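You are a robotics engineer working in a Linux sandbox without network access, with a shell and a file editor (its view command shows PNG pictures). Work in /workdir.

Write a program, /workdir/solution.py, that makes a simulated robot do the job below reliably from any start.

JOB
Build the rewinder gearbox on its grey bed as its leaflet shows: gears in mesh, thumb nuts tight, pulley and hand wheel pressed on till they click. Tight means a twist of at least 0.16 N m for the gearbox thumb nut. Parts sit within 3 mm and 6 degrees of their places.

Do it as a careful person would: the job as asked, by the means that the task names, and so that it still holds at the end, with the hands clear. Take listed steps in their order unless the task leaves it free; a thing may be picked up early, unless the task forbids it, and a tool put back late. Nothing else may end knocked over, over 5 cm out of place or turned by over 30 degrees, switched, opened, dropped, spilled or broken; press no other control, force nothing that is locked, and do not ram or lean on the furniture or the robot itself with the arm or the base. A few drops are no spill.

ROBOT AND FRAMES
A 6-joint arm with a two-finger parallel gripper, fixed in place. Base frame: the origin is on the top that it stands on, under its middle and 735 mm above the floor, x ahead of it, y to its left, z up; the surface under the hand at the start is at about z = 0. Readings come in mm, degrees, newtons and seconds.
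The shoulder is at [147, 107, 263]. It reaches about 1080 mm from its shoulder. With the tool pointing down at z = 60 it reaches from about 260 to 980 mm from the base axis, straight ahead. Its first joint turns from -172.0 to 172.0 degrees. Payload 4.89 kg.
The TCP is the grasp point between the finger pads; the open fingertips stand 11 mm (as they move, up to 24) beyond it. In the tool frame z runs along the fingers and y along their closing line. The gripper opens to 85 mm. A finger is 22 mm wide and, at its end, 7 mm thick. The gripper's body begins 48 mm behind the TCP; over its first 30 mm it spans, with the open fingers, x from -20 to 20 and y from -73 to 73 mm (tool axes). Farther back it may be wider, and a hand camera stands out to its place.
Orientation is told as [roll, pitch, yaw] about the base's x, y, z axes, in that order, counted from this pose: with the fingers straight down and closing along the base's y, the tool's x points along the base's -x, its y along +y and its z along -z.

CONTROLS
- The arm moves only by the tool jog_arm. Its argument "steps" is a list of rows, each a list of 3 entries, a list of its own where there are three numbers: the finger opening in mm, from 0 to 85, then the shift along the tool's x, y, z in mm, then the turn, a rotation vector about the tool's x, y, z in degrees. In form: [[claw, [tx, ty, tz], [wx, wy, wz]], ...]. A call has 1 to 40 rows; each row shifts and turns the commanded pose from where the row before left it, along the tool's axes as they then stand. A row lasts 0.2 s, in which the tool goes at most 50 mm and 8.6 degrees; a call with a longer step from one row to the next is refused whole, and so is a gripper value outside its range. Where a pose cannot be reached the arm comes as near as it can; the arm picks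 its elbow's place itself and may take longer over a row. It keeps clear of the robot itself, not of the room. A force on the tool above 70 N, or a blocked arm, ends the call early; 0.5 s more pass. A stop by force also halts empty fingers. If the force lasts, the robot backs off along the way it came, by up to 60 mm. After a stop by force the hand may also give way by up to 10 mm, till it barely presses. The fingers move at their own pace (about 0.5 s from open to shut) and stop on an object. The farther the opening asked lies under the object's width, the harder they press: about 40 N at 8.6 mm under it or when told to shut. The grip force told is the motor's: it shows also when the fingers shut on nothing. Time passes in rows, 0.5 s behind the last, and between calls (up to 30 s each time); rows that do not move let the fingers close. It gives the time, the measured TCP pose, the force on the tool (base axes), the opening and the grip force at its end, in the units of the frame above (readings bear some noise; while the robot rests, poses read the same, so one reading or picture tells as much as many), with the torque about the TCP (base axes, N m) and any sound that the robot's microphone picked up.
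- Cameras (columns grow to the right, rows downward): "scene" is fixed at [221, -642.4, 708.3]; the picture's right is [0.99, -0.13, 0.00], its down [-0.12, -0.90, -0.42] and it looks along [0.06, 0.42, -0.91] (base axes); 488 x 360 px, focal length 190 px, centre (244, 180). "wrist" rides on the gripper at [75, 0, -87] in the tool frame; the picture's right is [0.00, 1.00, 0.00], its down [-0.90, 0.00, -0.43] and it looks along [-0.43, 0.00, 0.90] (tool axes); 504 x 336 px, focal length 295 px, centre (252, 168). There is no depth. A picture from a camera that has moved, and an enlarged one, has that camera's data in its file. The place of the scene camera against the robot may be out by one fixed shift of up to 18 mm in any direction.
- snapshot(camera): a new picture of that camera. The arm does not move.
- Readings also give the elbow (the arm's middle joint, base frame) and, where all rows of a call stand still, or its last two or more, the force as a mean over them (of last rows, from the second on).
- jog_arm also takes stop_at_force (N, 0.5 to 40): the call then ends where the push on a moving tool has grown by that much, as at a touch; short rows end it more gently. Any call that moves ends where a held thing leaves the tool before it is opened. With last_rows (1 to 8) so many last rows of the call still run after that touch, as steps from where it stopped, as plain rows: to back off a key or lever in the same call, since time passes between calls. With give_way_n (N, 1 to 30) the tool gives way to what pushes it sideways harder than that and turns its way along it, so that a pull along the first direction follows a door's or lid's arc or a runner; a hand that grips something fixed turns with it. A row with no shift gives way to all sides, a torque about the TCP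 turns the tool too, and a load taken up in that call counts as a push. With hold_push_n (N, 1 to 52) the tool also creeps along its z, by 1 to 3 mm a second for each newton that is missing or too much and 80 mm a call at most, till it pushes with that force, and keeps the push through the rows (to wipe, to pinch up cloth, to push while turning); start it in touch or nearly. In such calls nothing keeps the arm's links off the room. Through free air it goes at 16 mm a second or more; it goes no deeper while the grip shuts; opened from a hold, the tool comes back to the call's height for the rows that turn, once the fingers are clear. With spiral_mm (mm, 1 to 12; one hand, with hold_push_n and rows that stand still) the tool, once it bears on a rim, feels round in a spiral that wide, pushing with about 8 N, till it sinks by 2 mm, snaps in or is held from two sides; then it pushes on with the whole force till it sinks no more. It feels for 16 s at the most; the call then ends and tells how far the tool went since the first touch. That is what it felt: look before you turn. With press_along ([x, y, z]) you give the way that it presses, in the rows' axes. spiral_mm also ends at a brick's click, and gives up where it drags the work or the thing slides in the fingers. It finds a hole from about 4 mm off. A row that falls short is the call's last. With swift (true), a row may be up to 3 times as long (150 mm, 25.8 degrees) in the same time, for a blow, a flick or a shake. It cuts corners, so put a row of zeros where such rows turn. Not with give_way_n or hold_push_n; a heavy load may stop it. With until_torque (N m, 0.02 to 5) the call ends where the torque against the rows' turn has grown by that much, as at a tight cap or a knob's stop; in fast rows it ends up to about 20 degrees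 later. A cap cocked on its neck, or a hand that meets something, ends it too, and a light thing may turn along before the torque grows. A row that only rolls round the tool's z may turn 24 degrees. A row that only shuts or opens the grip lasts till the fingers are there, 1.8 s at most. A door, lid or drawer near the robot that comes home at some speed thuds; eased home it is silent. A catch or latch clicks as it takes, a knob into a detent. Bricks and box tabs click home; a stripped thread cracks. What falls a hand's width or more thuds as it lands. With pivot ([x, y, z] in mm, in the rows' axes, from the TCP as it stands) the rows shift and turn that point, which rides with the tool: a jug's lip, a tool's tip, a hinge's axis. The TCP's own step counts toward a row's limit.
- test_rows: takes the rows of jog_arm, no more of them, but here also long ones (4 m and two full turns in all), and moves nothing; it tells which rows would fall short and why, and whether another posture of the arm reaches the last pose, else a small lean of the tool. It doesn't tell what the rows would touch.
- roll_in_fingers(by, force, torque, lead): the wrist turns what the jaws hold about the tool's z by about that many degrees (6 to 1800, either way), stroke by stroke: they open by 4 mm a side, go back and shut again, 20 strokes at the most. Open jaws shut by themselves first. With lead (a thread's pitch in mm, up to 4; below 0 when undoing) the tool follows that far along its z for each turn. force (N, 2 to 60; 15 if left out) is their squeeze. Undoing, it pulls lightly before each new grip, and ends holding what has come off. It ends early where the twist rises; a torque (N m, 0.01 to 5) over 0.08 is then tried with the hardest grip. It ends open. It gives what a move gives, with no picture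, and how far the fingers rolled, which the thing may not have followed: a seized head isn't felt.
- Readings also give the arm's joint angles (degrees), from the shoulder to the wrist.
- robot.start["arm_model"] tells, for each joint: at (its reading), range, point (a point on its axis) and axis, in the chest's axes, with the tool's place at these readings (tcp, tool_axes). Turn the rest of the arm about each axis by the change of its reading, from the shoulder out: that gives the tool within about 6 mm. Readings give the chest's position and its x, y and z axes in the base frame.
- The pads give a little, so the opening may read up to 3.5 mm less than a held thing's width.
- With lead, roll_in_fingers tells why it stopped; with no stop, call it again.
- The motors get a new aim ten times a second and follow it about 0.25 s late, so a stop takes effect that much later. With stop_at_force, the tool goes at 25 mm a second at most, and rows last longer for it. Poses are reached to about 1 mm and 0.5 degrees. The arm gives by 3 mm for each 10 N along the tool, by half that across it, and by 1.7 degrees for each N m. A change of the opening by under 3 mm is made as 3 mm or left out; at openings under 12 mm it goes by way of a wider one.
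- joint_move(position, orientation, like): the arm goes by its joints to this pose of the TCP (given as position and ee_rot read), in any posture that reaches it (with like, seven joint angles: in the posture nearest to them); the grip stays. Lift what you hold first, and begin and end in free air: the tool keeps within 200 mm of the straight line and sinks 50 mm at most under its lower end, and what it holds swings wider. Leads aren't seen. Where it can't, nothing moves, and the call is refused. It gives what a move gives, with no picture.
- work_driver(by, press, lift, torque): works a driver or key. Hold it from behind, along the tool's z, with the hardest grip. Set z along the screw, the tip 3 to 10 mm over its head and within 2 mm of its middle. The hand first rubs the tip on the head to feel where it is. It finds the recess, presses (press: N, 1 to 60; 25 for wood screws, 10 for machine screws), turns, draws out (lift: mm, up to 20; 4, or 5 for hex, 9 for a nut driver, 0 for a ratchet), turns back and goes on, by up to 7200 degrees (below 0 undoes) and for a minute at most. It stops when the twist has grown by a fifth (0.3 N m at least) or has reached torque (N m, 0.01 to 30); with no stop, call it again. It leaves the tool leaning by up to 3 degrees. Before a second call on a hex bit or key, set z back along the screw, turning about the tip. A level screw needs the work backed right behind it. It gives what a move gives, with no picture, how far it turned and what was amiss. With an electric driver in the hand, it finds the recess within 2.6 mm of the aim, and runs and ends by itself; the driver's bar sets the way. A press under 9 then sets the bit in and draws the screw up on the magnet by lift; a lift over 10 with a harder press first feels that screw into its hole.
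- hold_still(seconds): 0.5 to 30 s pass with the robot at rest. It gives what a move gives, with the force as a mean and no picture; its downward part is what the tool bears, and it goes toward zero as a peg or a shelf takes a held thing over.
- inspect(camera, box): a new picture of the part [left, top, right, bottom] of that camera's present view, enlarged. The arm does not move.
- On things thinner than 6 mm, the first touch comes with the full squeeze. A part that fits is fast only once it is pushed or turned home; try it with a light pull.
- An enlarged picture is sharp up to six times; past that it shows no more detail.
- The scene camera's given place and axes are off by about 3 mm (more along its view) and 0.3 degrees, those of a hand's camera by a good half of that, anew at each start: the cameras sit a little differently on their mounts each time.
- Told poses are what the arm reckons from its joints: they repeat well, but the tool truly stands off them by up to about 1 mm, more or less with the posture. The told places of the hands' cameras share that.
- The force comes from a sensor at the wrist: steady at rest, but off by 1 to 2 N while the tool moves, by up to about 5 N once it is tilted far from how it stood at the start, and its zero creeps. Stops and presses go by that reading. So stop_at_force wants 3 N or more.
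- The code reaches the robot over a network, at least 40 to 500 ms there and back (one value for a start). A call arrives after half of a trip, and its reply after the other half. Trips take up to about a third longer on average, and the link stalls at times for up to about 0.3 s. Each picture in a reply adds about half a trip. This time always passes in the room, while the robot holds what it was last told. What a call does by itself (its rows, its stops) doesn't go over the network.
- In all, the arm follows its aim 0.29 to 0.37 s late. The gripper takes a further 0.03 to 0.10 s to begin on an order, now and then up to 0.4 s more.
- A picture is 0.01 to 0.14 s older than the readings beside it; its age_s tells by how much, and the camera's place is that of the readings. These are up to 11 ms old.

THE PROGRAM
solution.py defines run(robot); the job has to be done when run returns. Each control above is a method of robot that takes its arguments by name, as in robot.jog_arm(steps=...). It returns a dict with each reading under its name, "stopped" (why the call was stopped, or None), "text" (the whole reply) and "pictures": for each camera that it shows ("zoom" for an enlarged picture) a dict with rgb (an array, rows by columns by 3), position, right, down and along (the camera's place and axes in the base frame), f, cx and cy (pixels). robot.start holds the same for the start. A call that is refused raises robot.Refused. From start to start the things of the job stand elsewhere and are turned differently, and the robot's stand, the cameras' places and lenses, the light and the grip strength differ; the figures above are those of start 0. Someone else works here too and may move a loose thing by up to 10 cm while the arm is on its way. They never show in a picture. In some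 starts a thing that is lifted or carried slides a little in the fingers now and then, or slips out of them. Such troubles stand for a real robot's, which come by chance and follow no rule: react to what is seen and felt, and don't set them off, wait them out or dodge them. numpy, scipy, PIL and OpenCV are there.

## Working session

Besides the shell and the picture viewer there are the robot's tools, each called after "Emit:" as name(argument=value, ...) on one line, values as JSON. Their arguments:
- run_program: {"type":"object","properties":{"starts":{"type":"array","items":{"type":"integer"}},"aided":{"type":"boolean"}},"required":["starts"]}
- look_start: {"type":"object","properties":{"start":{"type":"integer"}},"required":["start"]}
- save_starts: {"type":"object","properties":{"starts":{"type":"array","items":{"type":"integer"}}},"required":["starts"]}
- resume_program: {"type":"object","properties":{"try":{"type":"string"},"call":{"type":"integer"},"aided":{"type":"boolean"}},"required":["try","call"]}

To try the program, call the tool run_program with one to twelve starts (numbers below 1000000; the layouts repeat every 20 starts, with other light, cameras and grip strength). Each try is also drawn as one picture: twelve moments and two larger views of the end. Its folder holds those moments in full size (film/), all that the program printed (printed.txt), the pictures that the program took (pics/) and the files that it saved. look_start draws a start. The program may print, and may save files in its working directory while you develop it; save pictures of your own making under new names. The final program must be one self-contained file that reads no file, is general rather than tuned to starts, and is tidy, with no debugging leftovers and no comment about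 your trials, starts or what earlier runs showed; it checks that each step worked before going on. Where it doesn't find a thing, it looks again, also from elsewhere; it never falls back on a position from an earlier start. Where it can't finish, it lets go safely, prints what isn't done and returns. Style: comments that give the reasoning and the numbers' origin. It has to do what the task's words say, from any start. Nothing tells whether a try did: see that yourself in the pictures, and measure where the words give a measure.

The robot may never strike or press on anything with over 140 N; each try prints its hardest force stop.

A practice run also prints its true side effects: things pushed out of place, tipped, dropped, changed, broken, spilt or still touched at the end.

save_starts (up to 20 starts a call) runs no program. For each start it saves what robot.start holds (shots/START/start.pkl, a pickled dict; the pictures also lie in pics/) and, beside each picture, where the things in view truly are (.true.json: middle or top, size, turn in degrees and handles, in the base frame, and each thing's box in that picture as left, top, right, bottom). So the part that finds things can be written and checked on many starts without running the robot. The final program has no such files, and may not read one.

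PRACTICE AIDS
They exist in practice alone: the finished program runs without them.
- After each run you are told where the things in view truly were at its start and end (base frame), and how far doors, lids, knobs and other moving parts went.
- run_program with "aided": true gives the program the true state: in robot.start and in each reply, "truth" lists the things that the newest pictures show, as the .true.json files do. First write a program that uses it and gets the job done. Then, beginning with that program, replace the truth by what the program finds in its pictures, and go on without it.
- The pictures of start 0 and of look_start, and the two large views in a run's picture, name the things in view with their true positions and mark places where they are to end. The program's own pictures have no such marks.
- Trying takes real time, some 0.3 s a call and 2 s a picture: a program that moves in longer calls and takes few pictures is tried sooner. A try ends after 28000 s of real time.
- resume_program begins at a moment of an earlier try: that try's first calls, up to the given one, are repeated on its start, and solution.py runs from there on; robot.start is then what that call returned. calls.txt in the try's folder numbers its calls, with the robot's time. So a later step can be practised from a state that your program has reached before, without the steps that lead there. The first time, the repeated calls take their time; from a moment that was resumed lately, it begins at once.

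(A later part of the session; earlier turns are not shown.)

View /workdir/view/scenes0.png

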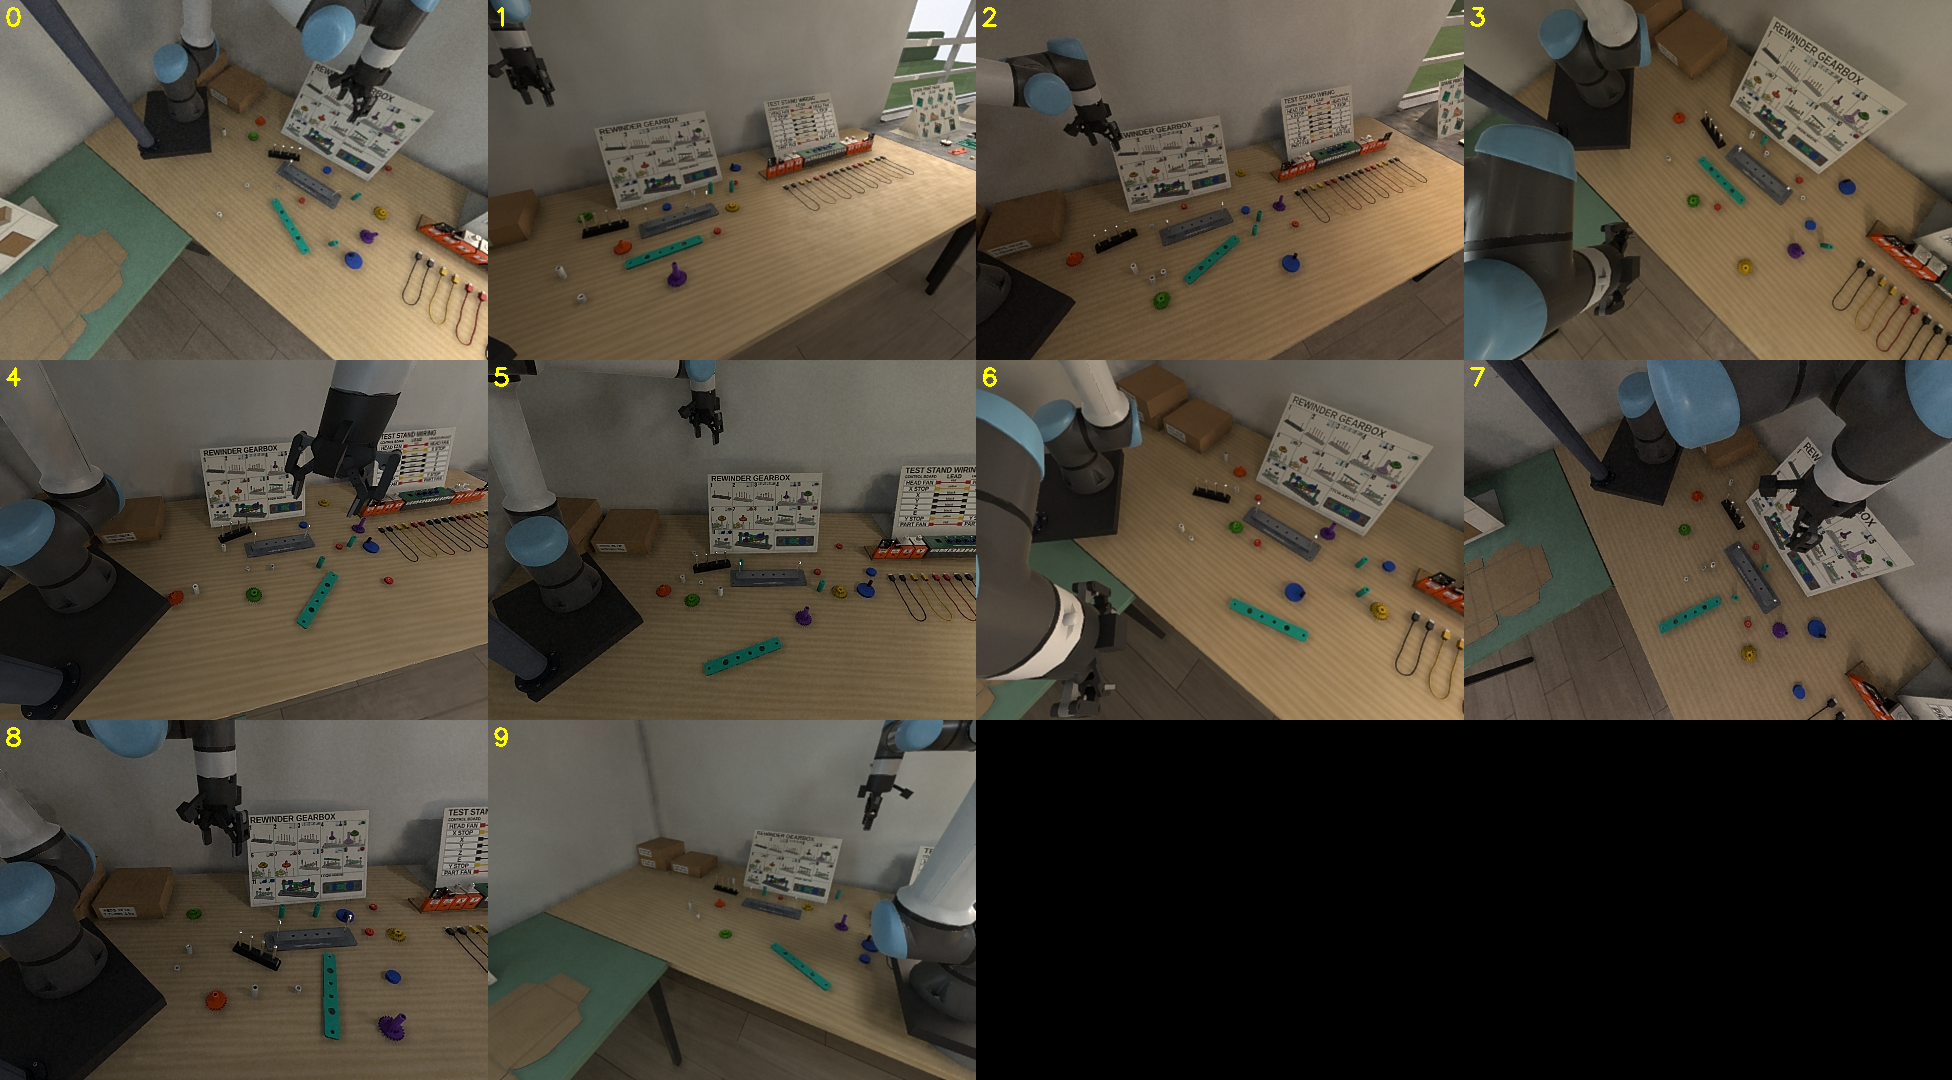

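View /workdir/view/scenes1.png

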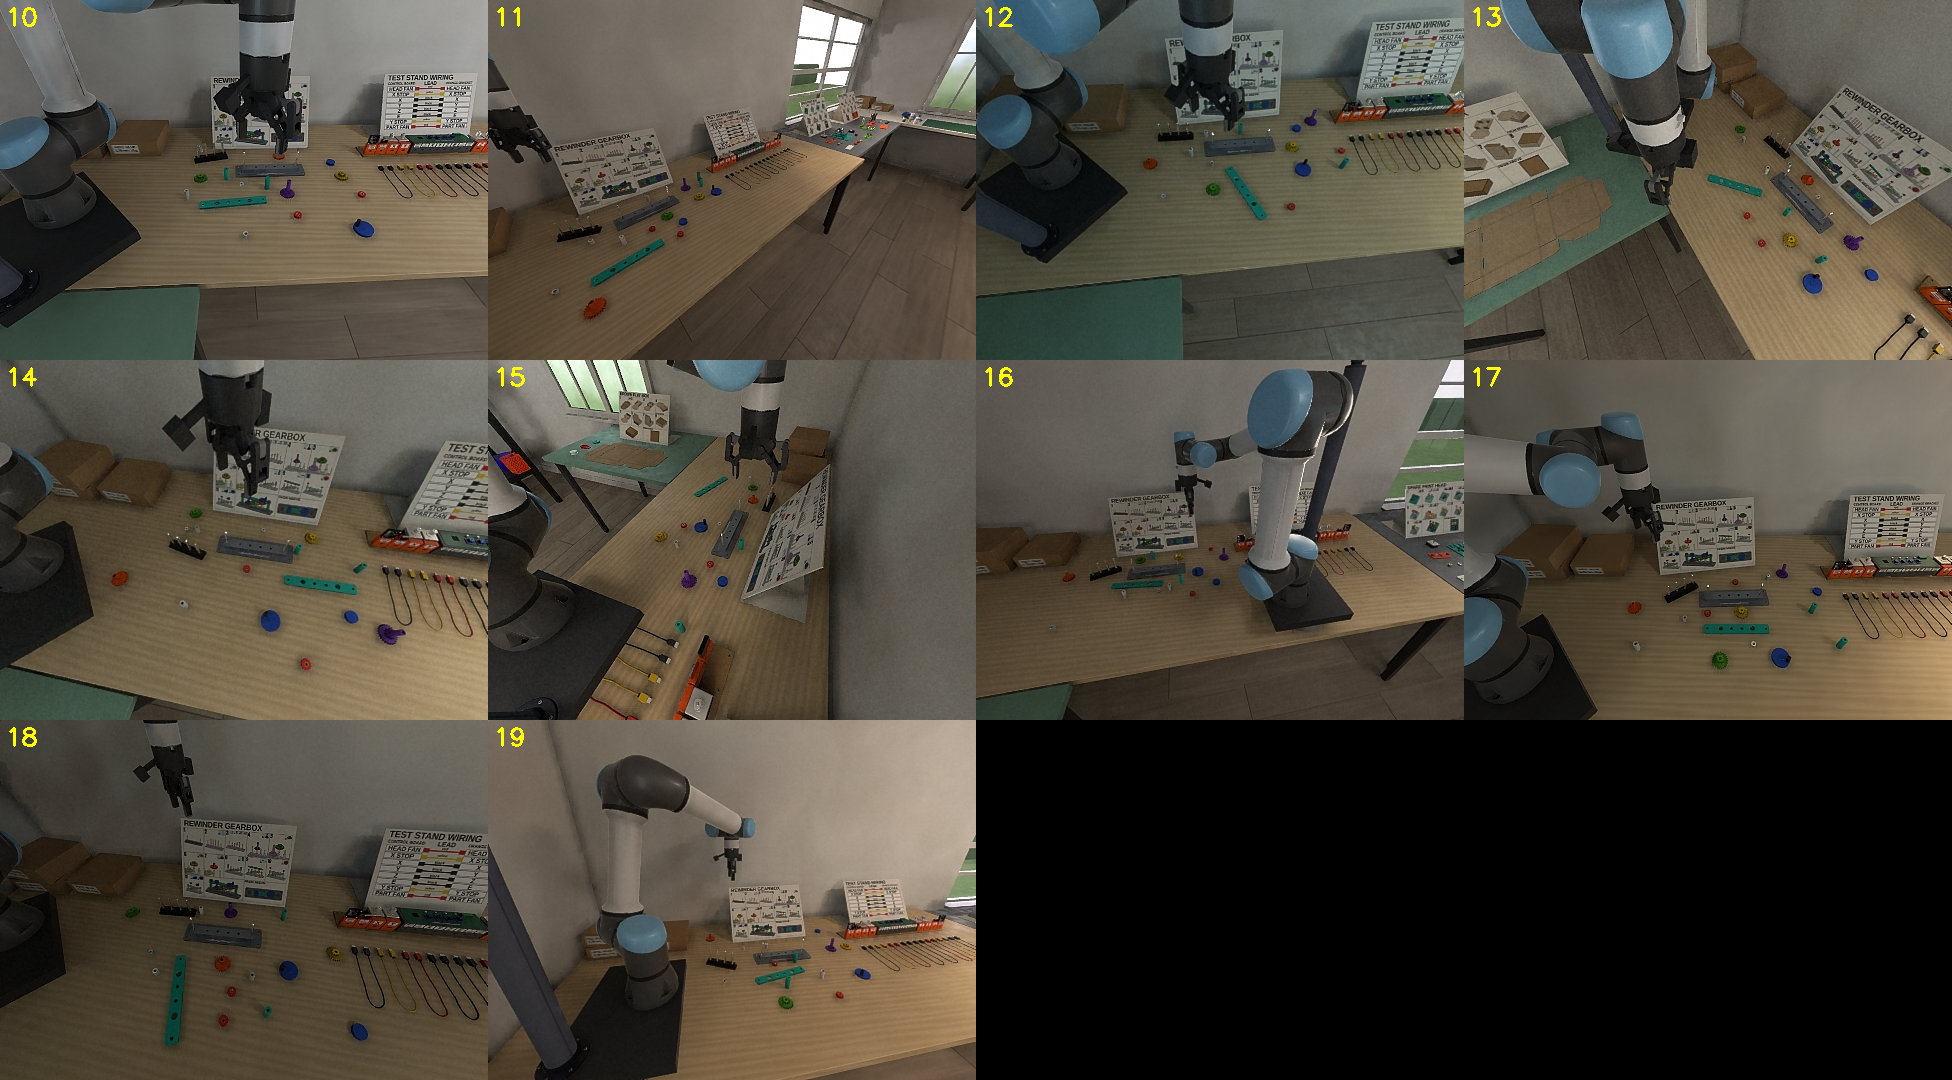

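```bash
cd /workdir; cat > solution.py <<'EOF'
import numpy as np, cv2, pickle
def run(robot):
    print(robot.start['text'])
    print(robot.start.keys())
    print(robot.start.get('truth'))
    r=robot.inspect(camera='scene',box=[215,105,340,200])
    print(r['text']); print({k:(v if k!='rgb' else v.shape) for k,v in r['pictures']['zoom'].items()})
    print(r.get('truth'))
    r=robot.inspect(camera='scene',box=[160,180,400,320])
    print(r['text']); print({k:(v if k!='rgb' else v.shape) for k,v in r['pictures']['zoom'].items()})
    print(r.get('truth'))
    r=robot.inspect(camera='scene',box=[220,125,280,165])
    print(r['text']); print({k:(v if k!='rgb' else v.shape) for k,v in r['pictures']['zoom'].items()})
    r=robot.inspect(camera='scene',box=[240,190,325,235])
    print(r['text']); print({k:(v if k!='rgb' else v.shape) for k,v in r['pictures']['zoom'].items()})
    print(r.get('truth'))
    r=robot.jog_arm(steps=[[85,[0,0,-10],[0,0,0]]])
    print(r['text'], r.keys(), r['pictures'].keys())
    print([m for m in dir(robot) if not m.startswith('_')])
EOF
```

```text
(no output)
```

Emit:
run_program(starts=[5], aided=true)

```text
start 5: the program ran to its end; ended at 2 s after 5 calls; force stops 0; side effects: none; picture: runs/003_start5/film.png
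truly, at the start (base frame, mm): purple gear wheel middle [510.0, -517.0, 31.0], turned -162.0 degrees; green gear wheel middle [311.0, -219.0, 10.0], turned -60.0 degrees; long gear spacer middle [340.0, -133.0, 14.0], turned -26.0 degrees; yellow gear wheel middle [678.0, -551.0, 10.0], turned 117.0 degrees; extra long gear spacer middle [394.0, -267.0, 19.0], turned -45.0 degrees; orange gear wheel middle [267.0, -120.0, 16.0], turned 31.0 degrees; cover pillar middle [640.0, -498.0, 25.0], turned -40.0 degrees; cover pillar middle [524.0, -241.0, 25.0], turned 66.0 degrees; gearbox cover middle [297.0, -461.0, 4.0], turned -26.0 degrees; gearbox thumb nut middle [700.0, -454.0, 7.0], turned 53.0 degrees; gearbox thumb nut middle [879.0, -448.0, 7.0], turned -88.0 degrees; belt pulley middle [838.0, -594.0, 7.0], turned 106.0 degrees; hand wheel middle [746.0, -612.0, 19.0], turned 2.0 degrees; gearbox leaflet middle [711.0, -184.0, 133.0], turned -45.0 degrees
truly, at the end (base frame, mm): purple gear wheel middle [510.0, -517.0, 31.0], turned -162.0 degrees; green gear wheel middle [311.0, -219.0, 10.0], turned -60.0 degrees; long gear spacer middle [340.0, -133.0, 14.0], turned -26.0 degrees; yellow gear wheel middle [678.0, -551.0, 10.0], turned 117.0 degrees; extra long gear spacer middle [394.0, -267.0, 19.0], turned -45.0 degrees; orange gear wheel middle [267.0, -120.0, 16.0], turned 31.0 degrees; cover pillar middle [640.0, -498.0, 25.0], turned -40.0 degrees; cover pillar middle [524.0, -241.0, 25.0], turned 66.0 degrees; gearbox cover middle [297.0, -461.0, 4.0], turned -26.0 degrees; gearbox thumb nut middle [700.0, -454.0, 7.0], turned 53.0 degrees; gearbox thumb nut middle [879.0, -448.0, 7.0], turned -88.0 degrees; belt pulley middle [838.0,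 -594.0, 7.0], turned 106.0 degrees; hand wheel middle [746.0, -612.0, 19.0], turned 2.0 degrees; gearbox leaflet middle [711.0, -184.0, 133.0], turned -45.0 degrees
': [311.0, -219.0, 10.0], 'size': [51.0, 51.0, 19.0], 'yaw': -60.0, 'tilt': 0, 'foot_top_z': [0.0, 19.0]}, {'name': 'long gear spacer', 'centre': [340.0, -133.0, 14.0], 'size': [15.0, 15.0, 28.0], 'yaw': -26.0, 'tilt': 0, 'foot_top_z': [0.0, 28.0]}, {'name': 'yellow gear wheel', 'centre': [678.0, -551.0, 10.0], 'size': [51.0, 51.0, 19.0], 'yaw': 117.0, 'tilt': 0, 'foot_top_z': [0.0, 19.0]}, {'name': 'extra long gear spacer', 'centre': [394.0, -267.0, 19.0], 'size': [15.0, 15.0, 38.0], 'yaw': -45.0, 'tilt': 0, 'foot_top_z': [0.0, 38.0]}, {'name': 'orange gear wheel', 'centre': [267.0, -120.0, 16.0], 'size': [51.0, 51.0, 32.0], 'yaw': 31.0, 'tilt': 0, 'foot_top_z': [0.0, 32.0]}, {'name': 'cover pillar', 'centre': [640.0, -498.0, 25.0], 'size': [18.0, 18.0, 49.0], 'yaw': -40.0, 'tilt': 0, 'foot_top_z': [0.0, 49.0]}, {'name': 'cover pillar', 'centre': [524.0, -241.0, 25.0], 'size': [18.0, 18.0, 49.0], 'yaw': 66.0, 'tilt': 0, 'foot_top_z': [0.0, 49.0]}, {'name': 'gearbox cover', 'centre': [297.0, -461.0, 4.0], 'size': [224.0, 32.0, 8.0], 'yaw': -26.0, 'tilt': 0, 'foot_top_z': [0.0, 8.0]}, {'name': 'gearbox thumb nut', 'centre': [700.0, -454.0, 7.0], 'size': [25.0, 25.0, 14.0], 'yaw': 53.0, 'tilt': 0, 'foot_top_z': [0.0, 14.0]}, {'name': 'gearbox thumb nut', 'centre': [879.0, -448.0, 7.0], 'size': [25.0, 25.0, 14.0], 'yaw': -88.0, 'tilt': 0, 'foot_top_z': [0.0, 14.0]}, {'name': 'belt pulley', 'centre': [838.0, -594.0, 7.0], 'size': [34.0, 34.0, 14.0], 'yaw': 106.0, 'tilt': 0, 'foot_top_z': [0.0, 14.0]}, {'name': 'hand wheel', 'centre': [746.0, -612.0, 19.0], 'size': [56.0, 56.0, 38.0], 'yaw': 2.0, 'tilt': 0, 'foot_top_z':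 [0.0, 38.0]}, {'name': 'gearbox leaflet', 'centre': [711.0, -184.0, 133.0], 'size': [420.0, 193.0, 265.0], 'yaw': -45.0, 'tilt': 0, 'foot_top_z': [0.0, 265.0]}]
clock: 2.3
position: [639.3, 40.1, 384.8]
ee_rot: [0.0, 0.0, 0.0]
contact_force: [-0.1, -0.4, -0.3]
wrist_torque: [0.04, -0.01, -0.02]
finger_gap: 85.2
finger_force: 0.1
joint angles: [-9.4, 10.4, 0.0, 87.5, 98.0, 90.0, -9.4]
elbow: [136.9, -6.1, 681.0]
joints allow a turn about the tool's z of: [180.0, -160.0]
chest position: [0.0, -0.1, 263.1]
chest axes: [[1.0, 0.0, 0.0], [0.0, 1.0, 0.0], [0.0, 0.0, 1.0]] dict_keys(['stopped', 'text', 'clock', 'position', 'ee_rot', 'contact_force', 'wrist_torque', 'finger_gap', 'finger_force', 'joint angles', 'elbow', "joints allow a turn about the tool's z of", 'chest position', 'chest axes', 'truth', 'pictures']) dict_keys([])
['Refused', 'start']
```

```bash
cd /workdir; ls -R runs/003_start5; cut -c1-300 runs/003_start5/printed.txt; cat runs/003_start5/calls.txt; cat runs/003_start5/pics/*zoom*.json
```

```text
runs/003_start5:
calls.txt
film
film.png
pics
printed.txt
solution.py

runs/003_start5/film:
00_0s.png
01_0s.png
02_0s.png
03_0s.png
04_0s.png
05_0s.png
06_2s.png
07_2s.png
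08_2s.png
09_2s.png
10_2s.png
11_2s.png

runs/003_start5/pics:
000_scene.json
000_scene.png
000_wrist.json
000_wrist.png
001_zoom.json
001_zoom.png
002_zoom.json
002_zoom.png
003_zoom.json
003_zoom.png
004_zoom.json
004_zoom.png
clock: 0.0
position: [639.4, 39.8, 375.1]
ee_rot: [0.0, 0.0, 0.0]
contact_force: [0.0, 0.0, 0.0]
wrist_torque: [0.0, 0.0, 0.0]
finger_gap: 85.2
finger_force: 0.0
joint angles: [-9.4, 10.7, 0.0, 88.7, 99.3, 90.0, -9.4]
elbow: [138.1, -5.9, 681.0]
chest position: [-0.4, 0.2, 263.1]
chest axes: [[1.0, -0.0002, 0.0], [0.0002, 1.0, 0.0], [0.0, 0.0, 1.0]]
dict_keys(['stopped', 'text', 'clock', 'position', 'ee_rot', 'contact_force', 'wrist_torque', 'finger_gap', 'finger_force', 'joint angles', 'elbow', 'chest position', 'chest axes', 'truth', 'pictures', 'arm_model'])
[{'name': 'purple gear wheel', 'centre': [510.0, -517.0, 31.0], 'size': [51.0, 51.0, 62.0], 'yaw': -162.0, 'tilt': 0, 'foot_top_z': [0.0, 62.0]}, {'name': 'green gear wheel', 'centre': [311.0, -219.0, 10.0], 'size': [51.0, 51.0, 19.0], 'yaw': -60.0, 'tilt': 0, 'foot_top_z': [0.0, 19.0]}, {'name': 'l
3.79 times; it has an f, cx and cy of its own
{'position': array([  59.4, -640.9,  712.2]), 'right': array([ 0.6944, -0.7196,  0.    ]), 'down': array([-0.4938, -0.4765, -0.7273]), 'along': array([ 0.5234,  0.5051, -0.6863]), 'f': 945.2, 'cx': 117.1, 'cy': 284.2, 'age_s': 0.06, 'rgb': (360, 488, 3)}
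[{'name': 'purple gear wheel', 'centre': [510.0, -517.0, 31.0], 'size': [51.0, 51.0, 62.0], 'yaw': -162.0, 'tilt': 0, 'foot_top_z': [0.0, 62.0]}, {'name': 'steel shaft', 'centre': [442.0, -148.0, 40.0], 'size': [8.0, 8.0, 72.0], 'yaw': -33.0, 'tilt': 0, 'foot_top_z': [4.0, 76.0]}, {'name': 'green ge
2.03 times; it has an f, cx and cy of its own
{'position': array([  59.4, -640.9,  712.2]), 'right': array([ 0.6944, -0.7196,  0.    ]), 'down': array([-0.4938, -0.4765, -0.7273]), 'along': array([ 0.5234,  0.5051, -0.6863]), 'f': 507.2, 'cx': 170.8, 'cy': 37.7, 'age_s': 0.094, 'rgb': (360, 488, 3)}
[{'name': 'steel shaft', 'centre': [414.0, -129.0, 40.0], 'size': [8.0, 8.0, 72.0], 'yaw': -33.0, 'tilt': 0, 'foot_top_z': [4.0, 76.0]}, {'name': 'short gear spacer', 'centre': [378.0, -185.0, 4.0], 'size': [15.0, 15.0, 8.0], 'yaw': -69.0, 'tilt': 0, 'foot_top_z': [0.0, 8.0]}, {'name': 'purple gear 
8.13 times; it has an f, cx and cy of its own
{'position': array([  59.4, -640.9,  712.2]), 'right': array([ 0.6944, -0.7196,  0.    ]), 'down': array([-0.4938, -0.4765, -0.7273]), 'along': array([ 0.5234,  0.5051, -0.6863]), 'f': 2028.7, 'cx': 195.2, 'cy': 464.7, 'age_s': 0.035, 'rgb': (360, 488, 3)}
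5.74 times; it has an f, cx and cy of its own
{'position': array([  59.4, -640.9,  712.2]), 'right': array([ 0.6944, -0.7196,  0.    ]), 'down': array([-0.4938, -0.4765, -0.7273]), 'along': array([ 0.5234,  0.5051, -0.6863]), 'f': 1432.0, 'cx': 23.0, 'cy': -6.6, 'age_s': 0.033, 'rgb': (360, 488, 3)}
[{'name': 'purple gear wheel', 'centre': [510.0, -517.0, 31.0], 'size': [51.0, 51.0, 62.0], 'yaw': -162.0, 'tilt': 0, 'foot_top_z': [0.0, 62.0]}, {'name': 'green gear wheel', 'centre': [311.0, -219.0, 10.0], 'size': [51.0, 51.0, 19.0], 'yaw': -60.0, 'tilt': 0, 'foot_top_z': [0.0, 19.0]}, {'name': 'l
clock: 2.3
position: [639.3, 40.1, 384.8]
ee_rot: [0.0, 0.0, 0.0]
contact_force: [-0.1, -0.4, -0.3]
wrist_torque: [0.04, -0.01, -0.02]
finger_gap: 85.2
finger_force: 0.1
joint angles: [-9.4, 10.4, 0.0, 87.5, 98.0, 90.0, -9.4]
elbow: [136.9, -6.1, 681.0]
joints allow a turn about the tool's z of: [180.0, -160.0]
chest position: [0.0, -0.1, 263.1]
chest axes: [[1.0, 0.0, 0.0], [0.0, 1.0, 0.0], [0.0, 0.0, 1.0]] dict_keys(['stopped', 'text', 'clock', 'position', 'ee_rot', 'contact_force', 'wrist_torque', 'finger_gap', 'finger_force', 'joint angles', 'elbow', "joints allow a turn about the tool's z of", 'chest position', 'chest axes', 'truth', '
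['Refused', 'start']
1 0.1 s inspect
2 0.4 s inspect
3 0.8 s inspect
4 1.1 s inspect
5 2.3 s jog_arm
{"position": [59.4, -640.9, 712.2], "right": [0.6944, -0.7196, 0.0], "down": [-0.4938, -0.4765, -0.7273], "along": [0.5234, 0.5051, -0.6863], "f": 945.2, "cx": 117.1, "cy": 284.2, "age_s": 0.06}{"position": [59.4, -640.9, 712.2], "right": [0.6944, -0.7196, 0.0], "down": [-0.4938, -0.4765, -0.7273], "along": [0.5234, 0.5051, -0.6863], "f": 507.2, "cx": 170.8, "cy": 37.7, "age_s": 0.094}{"position": [59.4, -640.9, 712.2], "right": [0.6944, -0.7196, 0.0], "down": [-0.4938, -0.4765, -0.7273], "along": [0.5234, 0.5051, -0.6863], "f": 2028.7, "cx": 195.2, "cy": 464.7, "age_s": 0.035}{"position": [59.4, -640.9, 712.2], "right": [0.6944, -0.7196, 0.0], "down": [-0.4938, -0.4765, -0.7273], "along": [0.5234, 0.5051, -0.6863], "f": 1432.0, "cx": 23.0, "cy": -6.6, "age_s": 0.033}
```

View /workdir/runs/003_start5/film.png

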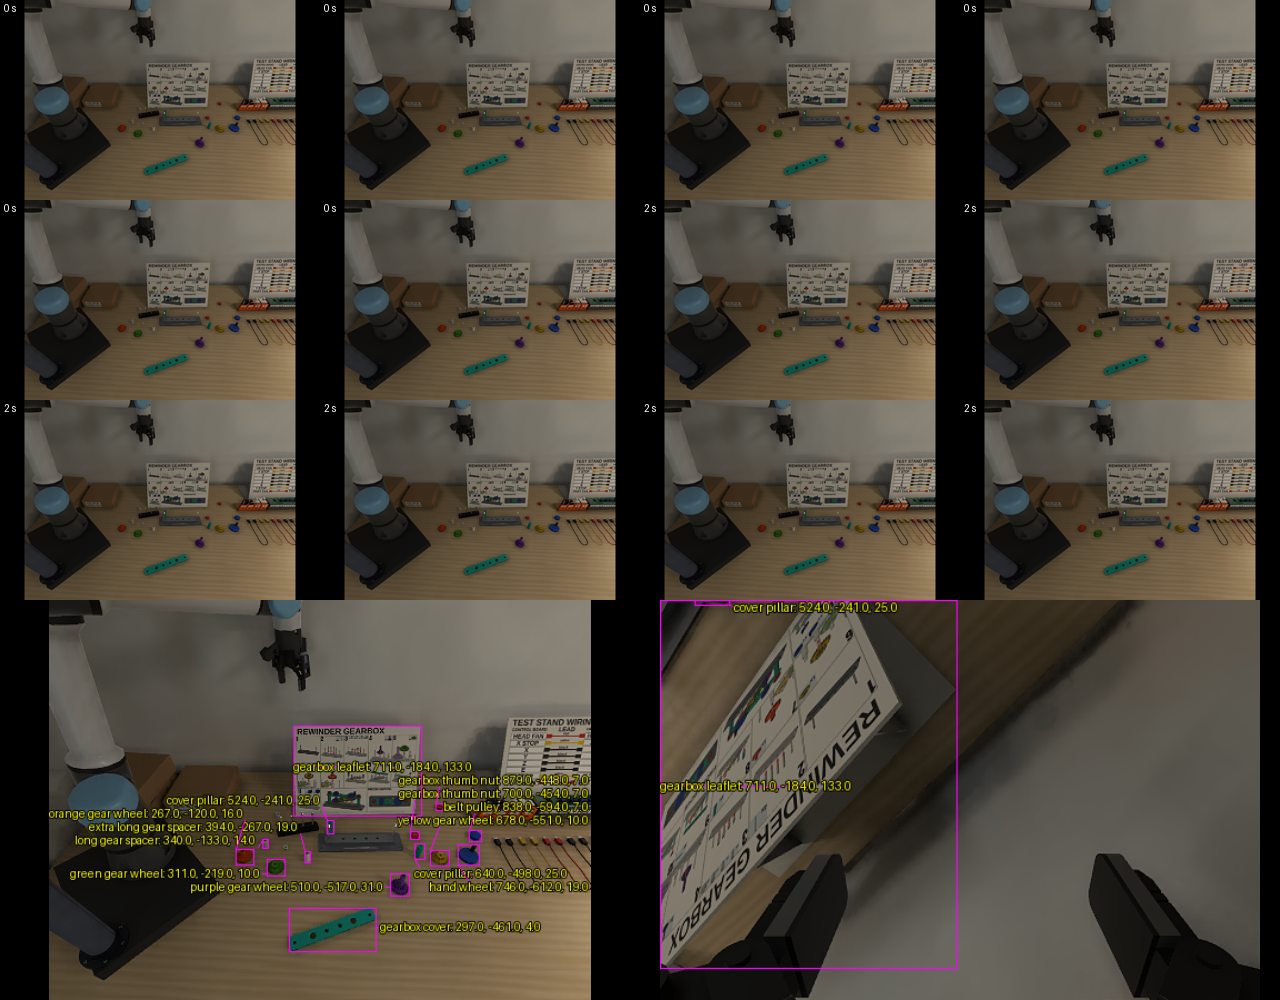

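```bash
cd /workdir; python3 -c "
import cv2,numpy as np
L=[cv2.resize(cv2.imread(f'runs/003_start5/pics/00{i}_zoom.png'),None,fx=2,fy=2,interpolation=cv2.INTER_CUBIC) for i in (1,2,3,4)]
cv2.imwrite('view/a.png',np.vstack([np.hstack(L[:2]),np.hstack(L[2:])]))"
```

```text
(no output)
```

View /workdir/view/a.png

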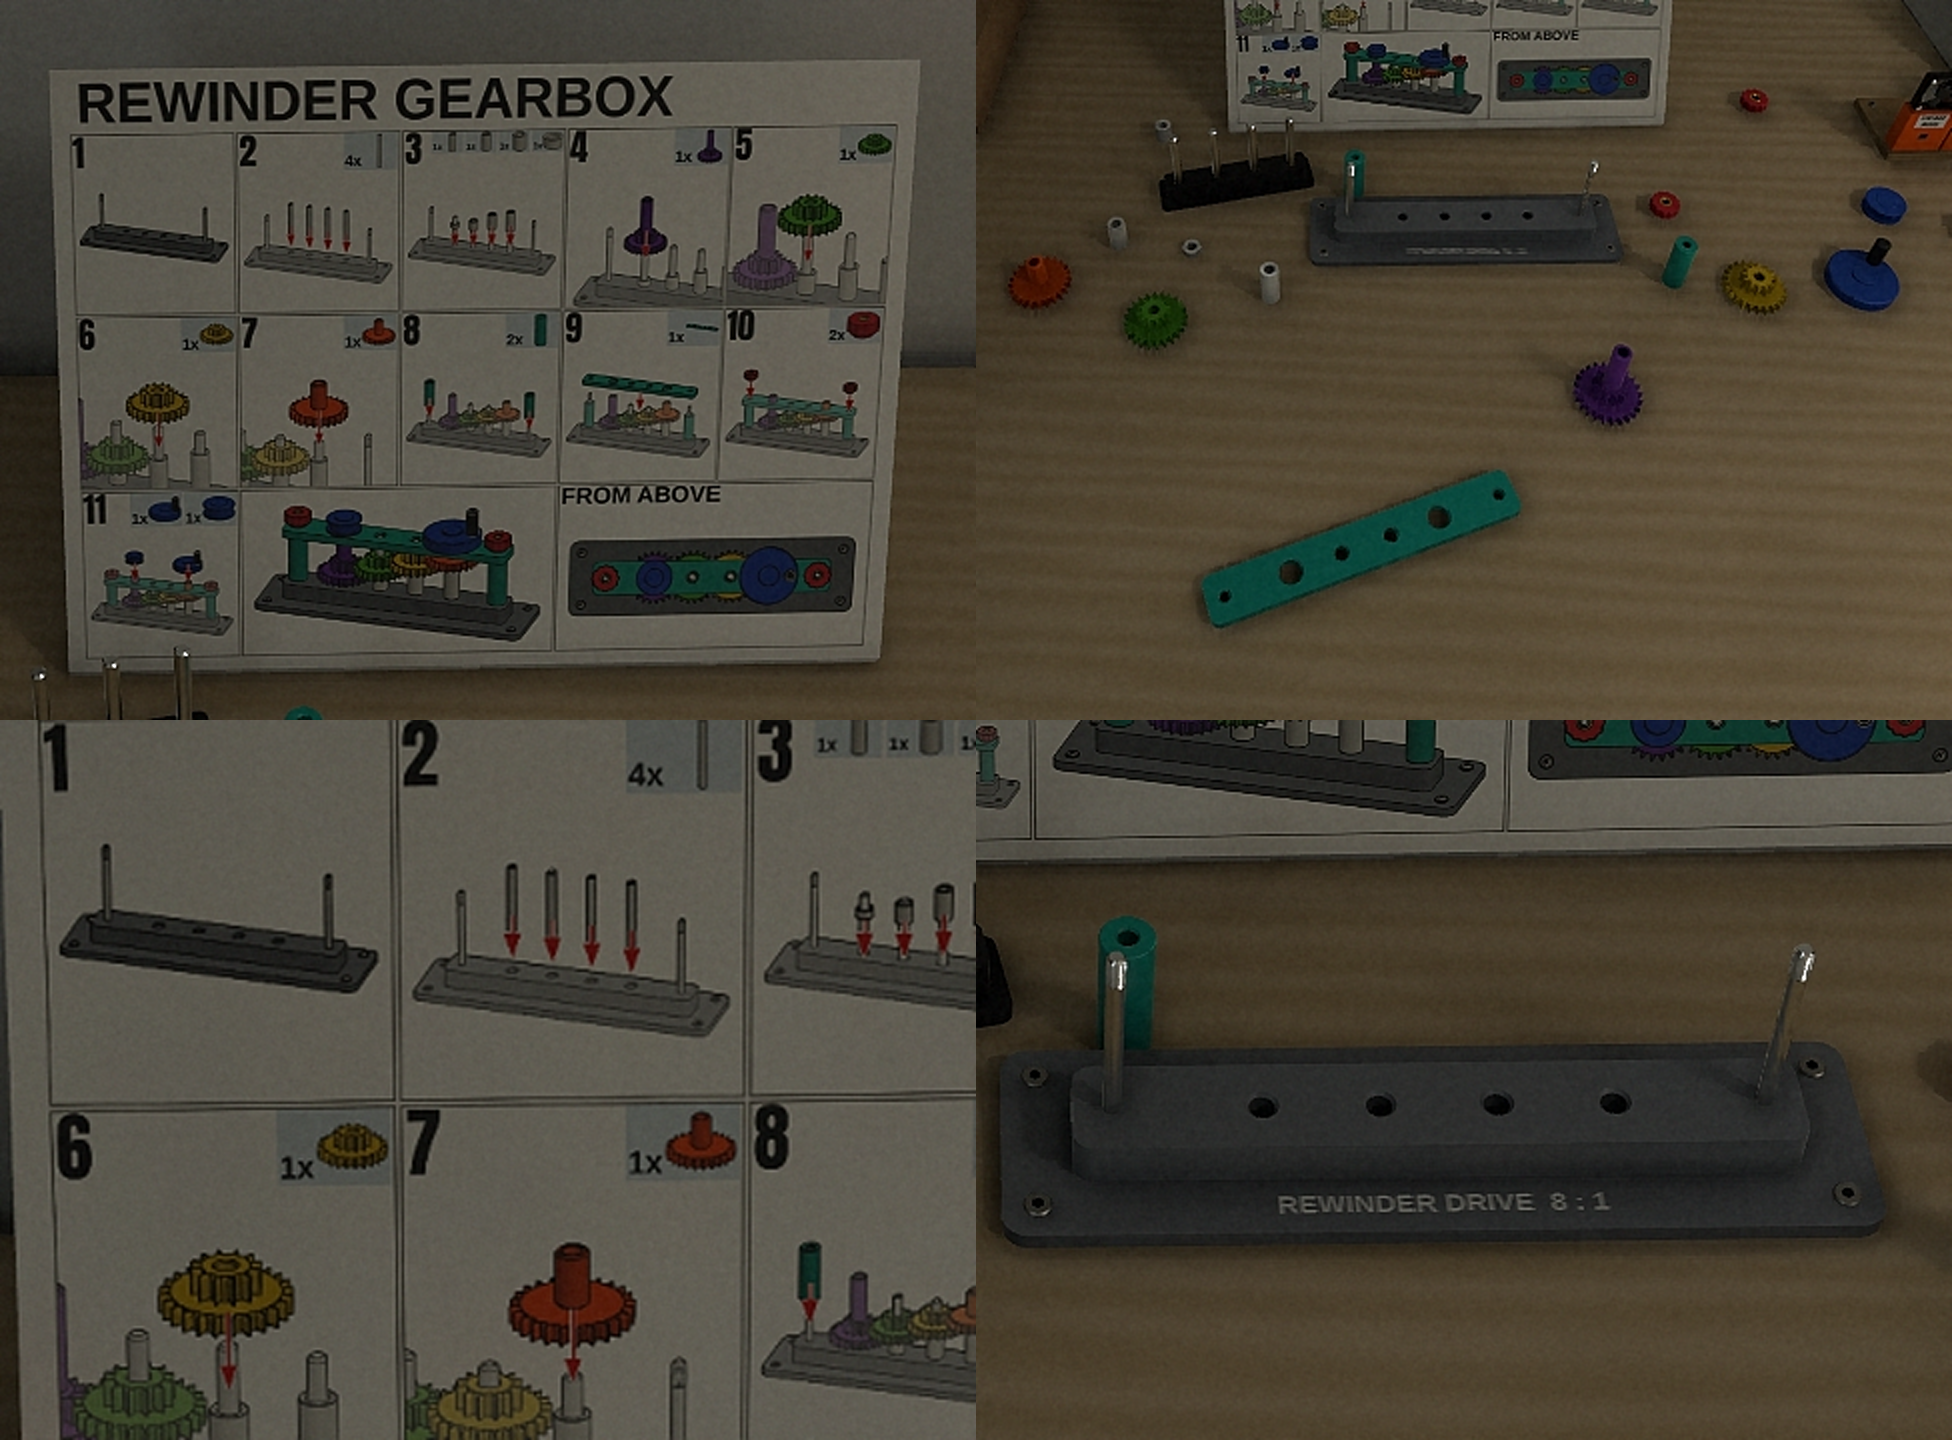

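```bash
cd /workdir; python3 -c "
import json,collections
S=collections.defaultdict(set)
for i in range(20):
    seen={}
    for c in ['scene','wrist']:
        d=json.load(open(f'/workdir/shots/{i}/pics/000_{c}.true.json'))
        for t in d['things']:
            S[t['name']].add((tuple(t['size']),t['tilt'],tuple(t['foot_top_z'])))
            if set(t)-{'name','centre','size','yaw','tilt','foot_top_z','box'}: print(t)
for k,v in S.items(): print(k,v)
"
mkdir -p dev; cat > dev/lib0.py <<'EOF'
import numpy as np, cv2, pickle, math
from scipy.spatial.transform import Rotation as Rot
DOWN=np.diag([-1.,1.,-1.])
def rot_of(rpy): return Rot.from_euler('xyz',rpy,degrees=True).as_matrix()@DOWN
def rz(a): return Rot.from_euler('z',a,degrees=True).as_matrix()
def toolR(yaw,pitch=0): return rz(yaw)@Rot.from_euler('y',pitch,degrees=True).as_matrix()@DOWN
CAMP=np.array([75,0,-87.]); CAMA=np.array([-0.43,0,0.903])
class Arm:
    def __init__(s,robot):
        s.r=robot; s.last=robot.start; s.p=np.array(s.last['position'],float); s.R=rot_of(s.last['ee_rot']); s.claw=85; s.n=0; s.log=[]
    def sync(s):
        s.p=np.array(s.last['position'],float); s.R=rot_of(s.last['ee_rot'])
    def rows(s,p,R,step=45,ang=8.0):
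        d=np.array(p,float)-s.p; w=Rot.from_matrix(s.R.T@R).as_rotvec(degrees=True)
        n=max(1,math.ceil(np.linalg.norm(d)/step),math.ceil(np.linalg.norm(w)/ang))
        out=[]; Rc=s.R
        for i in range(n):
            out.append([float(s.claw),(Rc.T@d/n).tolist(),(w/n).tolist()])
            Rc=Rc@Rot.from_rotvec(w/n,degrees=True).as_matrix()
        return out
    def jog(s,rows,**k):
        s.last=s.r.jog_arm(steps=rows,**k); s.n+=1
        return s.last
    def move(s,p,R=None,step=45,ang=8.0,still=0,**k):
        R=s.R if R is None else R
        rows=s.rows(p,R,step,ang)+[[float(s.claw),[0,0,0],[0,0,0]]]*still
        for i in range(0,len(rows),40):
            r=s.jog(rows[i:i+40],**k)
            if r['stopped']: break
        e=np.array(r['position'])-p; w=Rot.from_matrix(rot_of(r['ee_rot'])@R.T).as_rotvec(degrees=True)
        print('move',s.n,np.round(p,1),'err',np.round(e,2),np.round(w,2),'F',r['contact_force'],'gap',r['finger_gap'],r['stopped'] or '')
        if r['stopped'] or np.linalg.norm(e)>4: print(r['text']); s.sync()
        else: s.p=np.array(p,float); s.R=R
        return r
    def grip(s,c,n=3):
        s.claw=c; r=s.jog([[float(c),[0,0,0],[0,0,0]]]*n); print('grip',c,r['finger_gap'],r['finger_force'],r['position'],r['contact_force']); return r
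    def shot(s,box=None,cam='wrist',tag=''):
        r=s.r.snapshot(camera=cam) if box is None else s.r.inspect(camera=cam,box=[int(b) for b in box]); s.n+=1
        pic=r['pictures'][cam if box is None else 'zoom']
        s.log.append(dict(n=s.n,tag=tag,pic=pic,pos=s.last['position'],rot=s.last['ee_rot'],gap=s.last['finger_gap'],truth=r.get('truth')))
        s.truth=r.get('truth')
        return pic
    def save(s): pickle.dump(s.log,open('log.pkl','wb'))
    def campose(s,target,R,dist):
        return np.array(target,float)-R@CAMA*dist-R@CAMP
def proj(pic,P):
    d=np.asarray(P,float)-pic['position']; z=d@pic['along']
    return np.stack([pic['cx']+pic['f']*(d@pic['right'])/z,pic['cy']+pic['f']*(d@pic['down'])/z],-1)
def ray(pic,uv):
    uv=np.asarray(uv,float)
    return pic['along']+((uv[...,0:1]-pic['cx'])*pic['right']+(uv[...,1:2]-pic['cy'])*pic['down'])/pic['f']
def onz(pic,uv,z):
    d=ray(pic,uv); return pic['position']+d*((z-pic['position'][2])/d[...,2:3])
EOF
cat dev/lib0.py - > solution.py <<'EOF'
def run(robot):
    a=Arm(robot)
    T={t['name']:t for t in robot.start['truth']}
    L=T['gearbox leaflet']; c=np.array(L['centre']); yaw=L['yaw']
    u=rz(yaw)@[1,0,0]; v=rz(yaw)@[0,1,0]
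    a.move(np.array([480,-400,380]),toolR(yaw+90))
    R=toolR(yaw+90,-30)
    a.move(a.campose(c+[0,0,0]-v*20,R,400),R)
    a.shot(tag='leaf')
    for j in range(3):
        for i in range(3):
            a.shot([90+i*108,40+j*75,90+i*108+126,40+j*75+84],tag='leaf')
    a.save()
EOF
```

```text
purple gear wheel {((51.0, 51.0, 62.0), 0, (0.0, 62.0))}
green gear wheel {((51.0, 51.0, 19.0), 0, (0.0, 19.0))}
yellow gear wheel {((51.0, 51.0, 19.0), 0, (0.0, 19.0))}
steel shaft {((8.0, 8.0, 72.0), 0, (4.0, 76.0))}
orange gear wheel {((51.0, 51.0, 32.0), 0, (0.0, 32.0))}
cover pillar {((18.0, 18.0, 49.0), 0, (0.0, 49.0))}
gearbox cover {((224.0, 32.0, 8.0), 0, (0.0, 8.0))}
gearbox thumb nut {((25.0, 25.0, 14.0), 0, (0.0, 14.0))}
belt pulley {((34.0, 34.0, 14.0), 0, (0.0, 14.0))}
hand wheel {((56.0, 56.0, 38.0), 0, (0.0, 38.0))}
gearbox leaflet {((420.0, 193.0, 265.0), 0, (0.0, 265.0))}
shaft rack {((140.0, 36.0, 20.0), 0, (0.0, 20.0))}
medium gear spacer {((15.0, 15.0, 18.0), 0, (0.0, 18.0))}
long gear spacer {((15.0, 15.0, 28.0), 0, (0.0, 28.0))}
extra long gear spacer {((15.0, 15.0, 38.0), 0, (0.0, 38.0))}
short gear spacer {((15.0, 15.0, 8.0), 0, (0.0, 8.0))}
```

Emit:
run_program(starts=[5], aided=true)

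```text
start 5: the program ran to its end; ended at 8 s after 12 calls; force stops 0; side effects: none; picture: runs/004_start5/film.png
truly, at the start (base frame, mm): purple gear wheel middle [510.0, -517.0, 31.0], turned -162.0 degrees; green gear wheel middle [311.0, -219.0, 10.0], turned -60.0 degrees; long gear spacer middle [340.0, -133.0, 14.0], turned -26.0 degrees; yellow gear wheel middle [678.0, -551.0, 10.0], turned 117.0 degrees; extra long gear spacer middle [394.0, -267.0, 19.0], turned -45.0 degrees; orange gear wheel middle [267.0, -120.0, 16.0], turned 31.0 degrees; cover pillar middle [640.0, -498.0, 25.0], turned -40.0 degrees; cover pillar middle [524.0, -241.0, 25.0], turned 66.0 degrees; gearbox cover middle [297.0, -461.0, 4.0], turned -26.0 degrees; gearbox thumb nut middle [700.0, -454.0, 7.0], turned 53.0 degrees; gearbox thumb nut middle [879.0, -448.0, 7.0], turned -88.0 degrees; belt pulley middle [838.0, -594.0, 7.0], turned 106.0 degrees; hand wheel middle [746.0, -612.0, 19.0], turned 2.0 degrees; gearbox leaflet middle [711.0, -184.0, 133.0], turned -45.0 degrees
truly, at the end (base frame, mm): steel shaft middle [414.0, -129.0, 40.0], turned -33.0 degrees; purple gear wheel middle [510.0, -517.0, 31.0], turned -162.0 degrees; steel shaft middle [442.0, -148.0, 40.0], turned -33.0 degrees; medium gear spacer middle [448.0, -63.0, 9.0], turned -70.0 degrees; green gear wheel middle [311.0, -219.0, 10.0], turned -60.0 degrees; steel shaft middle [471.0, -166.0, 40.0], turned -33.0 degrees; long gear spacer middle [340.0, -133.0, 14.0], turned -26.0 degrees; yellow gear wheel middle [678.0, -551.0, 10.0], turned 117.0 degrees; steel shaft middle [499.0, -185.0, 40.0], turned -33.0 degrees; extra long gear spacer middle [394.0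, -267.0, 19.0], turned -45.0 degrees; orange gear wheel middle [267.0, -120.0, 16.0], turned 31.0 degrees; cover pillar middle [640.0, -498.0, 25.0], turned -40.0 degrees; cover pillar middle [524.0, -241.0, 25.0], turned 66.0 degrees; gearbox cover middle [297.0, -461.0, 4.0], turned -26.0 degrees; gearbox thumb nut middle [700.0, -454.0, 7.0], turned 53.0 degrees; gearbox thumb nut middle [879.0, -448.0, 7.0], turned -88.0 degrees
move 1 [ 480 -400  380] err [ 0.  -0.2 -1.1] [-0.07 -0.07 -0.  ] F [0.1, -0.1, 0.0] gap 85.2 
move 2 [ 540.5 -354.5  322. ] err [ 0.39 -0.41 -0.46] [ 0.  -0.   0.2] F [-1.3, -0.5, 1.5] gap 85.2
```

```bash
cd /workdir; ls runs/004_start5 runs/004_start5/pics; cat > dev/mont.py <<'EOF'
import sys,cv2,numpy as np,glob
def mont(ims,cols,scale=1,out='/workdir/view/a.png',gain=1.0):
    h=max(i.shape[0] for i in ims); w=max(i.shape[1] for i in ims)
    L=[]
    for i in ims:
        z=np.zeros((h,w,3),np.uint8); z[:i.shape[0],:i.shape[1]]=np.clip(i*float(gain),0,255); L.append(z)
    while len(L)%cols: L.append(L[0]*0)
    m=np.vstack([np.hstack(L[r*cols:r*cols+cols]) for r in range(len(L)//cols)])
    if scale!=1: m=cv2.resize(m,None,fx=scale,fy=scale,interpolation=cv2.INTER_CUBIC if scale>1 else cv2.INTER_AREA)
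    cv2.imwrite(out,m)
if __name__=='__main__':
    run,cols,scale,gain=sys.argv[1],int(sys.argv[2]),float(sys.argv[3]),float(sys.argv[4])
    ims=[]
    d=glob.glob(f'/workdir/runs/{run}_*')[0]
    for a in sys.argv[5:]:
        rr=a.split('-'); 
        for n in range(int(rr[0]),int(rr[-1])+1):
            for f in sorted(glob.glob(f'{d}/pics/{n:03d}_*.png')):
                im=cv2.imread(f); cv2.putText(im,str(n),(3,16),0,0.55,(0,255,255),1); ims.append(im)
    mont(ims,cols,scale,gain=gain)
EOF
python3 dev/mont.py 004 3 1.2 1.6 2-12
```

```text
runs/004_start5:
calls.txt
film
film.png
log.pkl
pics
printed.txt
solution.py

runs/004_start5/pics:
000_scene.json
000_scene.png
000_wrist.json
000_wrist.png
003_wrist.json
003_wrist.png
005_zoom.json
005_zoom.png
006_zoom.json
006_zoom.png
007_zoom.json
007_zoom.png
008_zoom.json
008_zoom.png
009_zoom.json
009_zoom.png
010_zoom.json
010_zoom.png
011_zoom.json
011_zoom.png
012_zoom.json
012_zoom.png
013_zoom.json
013_zoom.png
```

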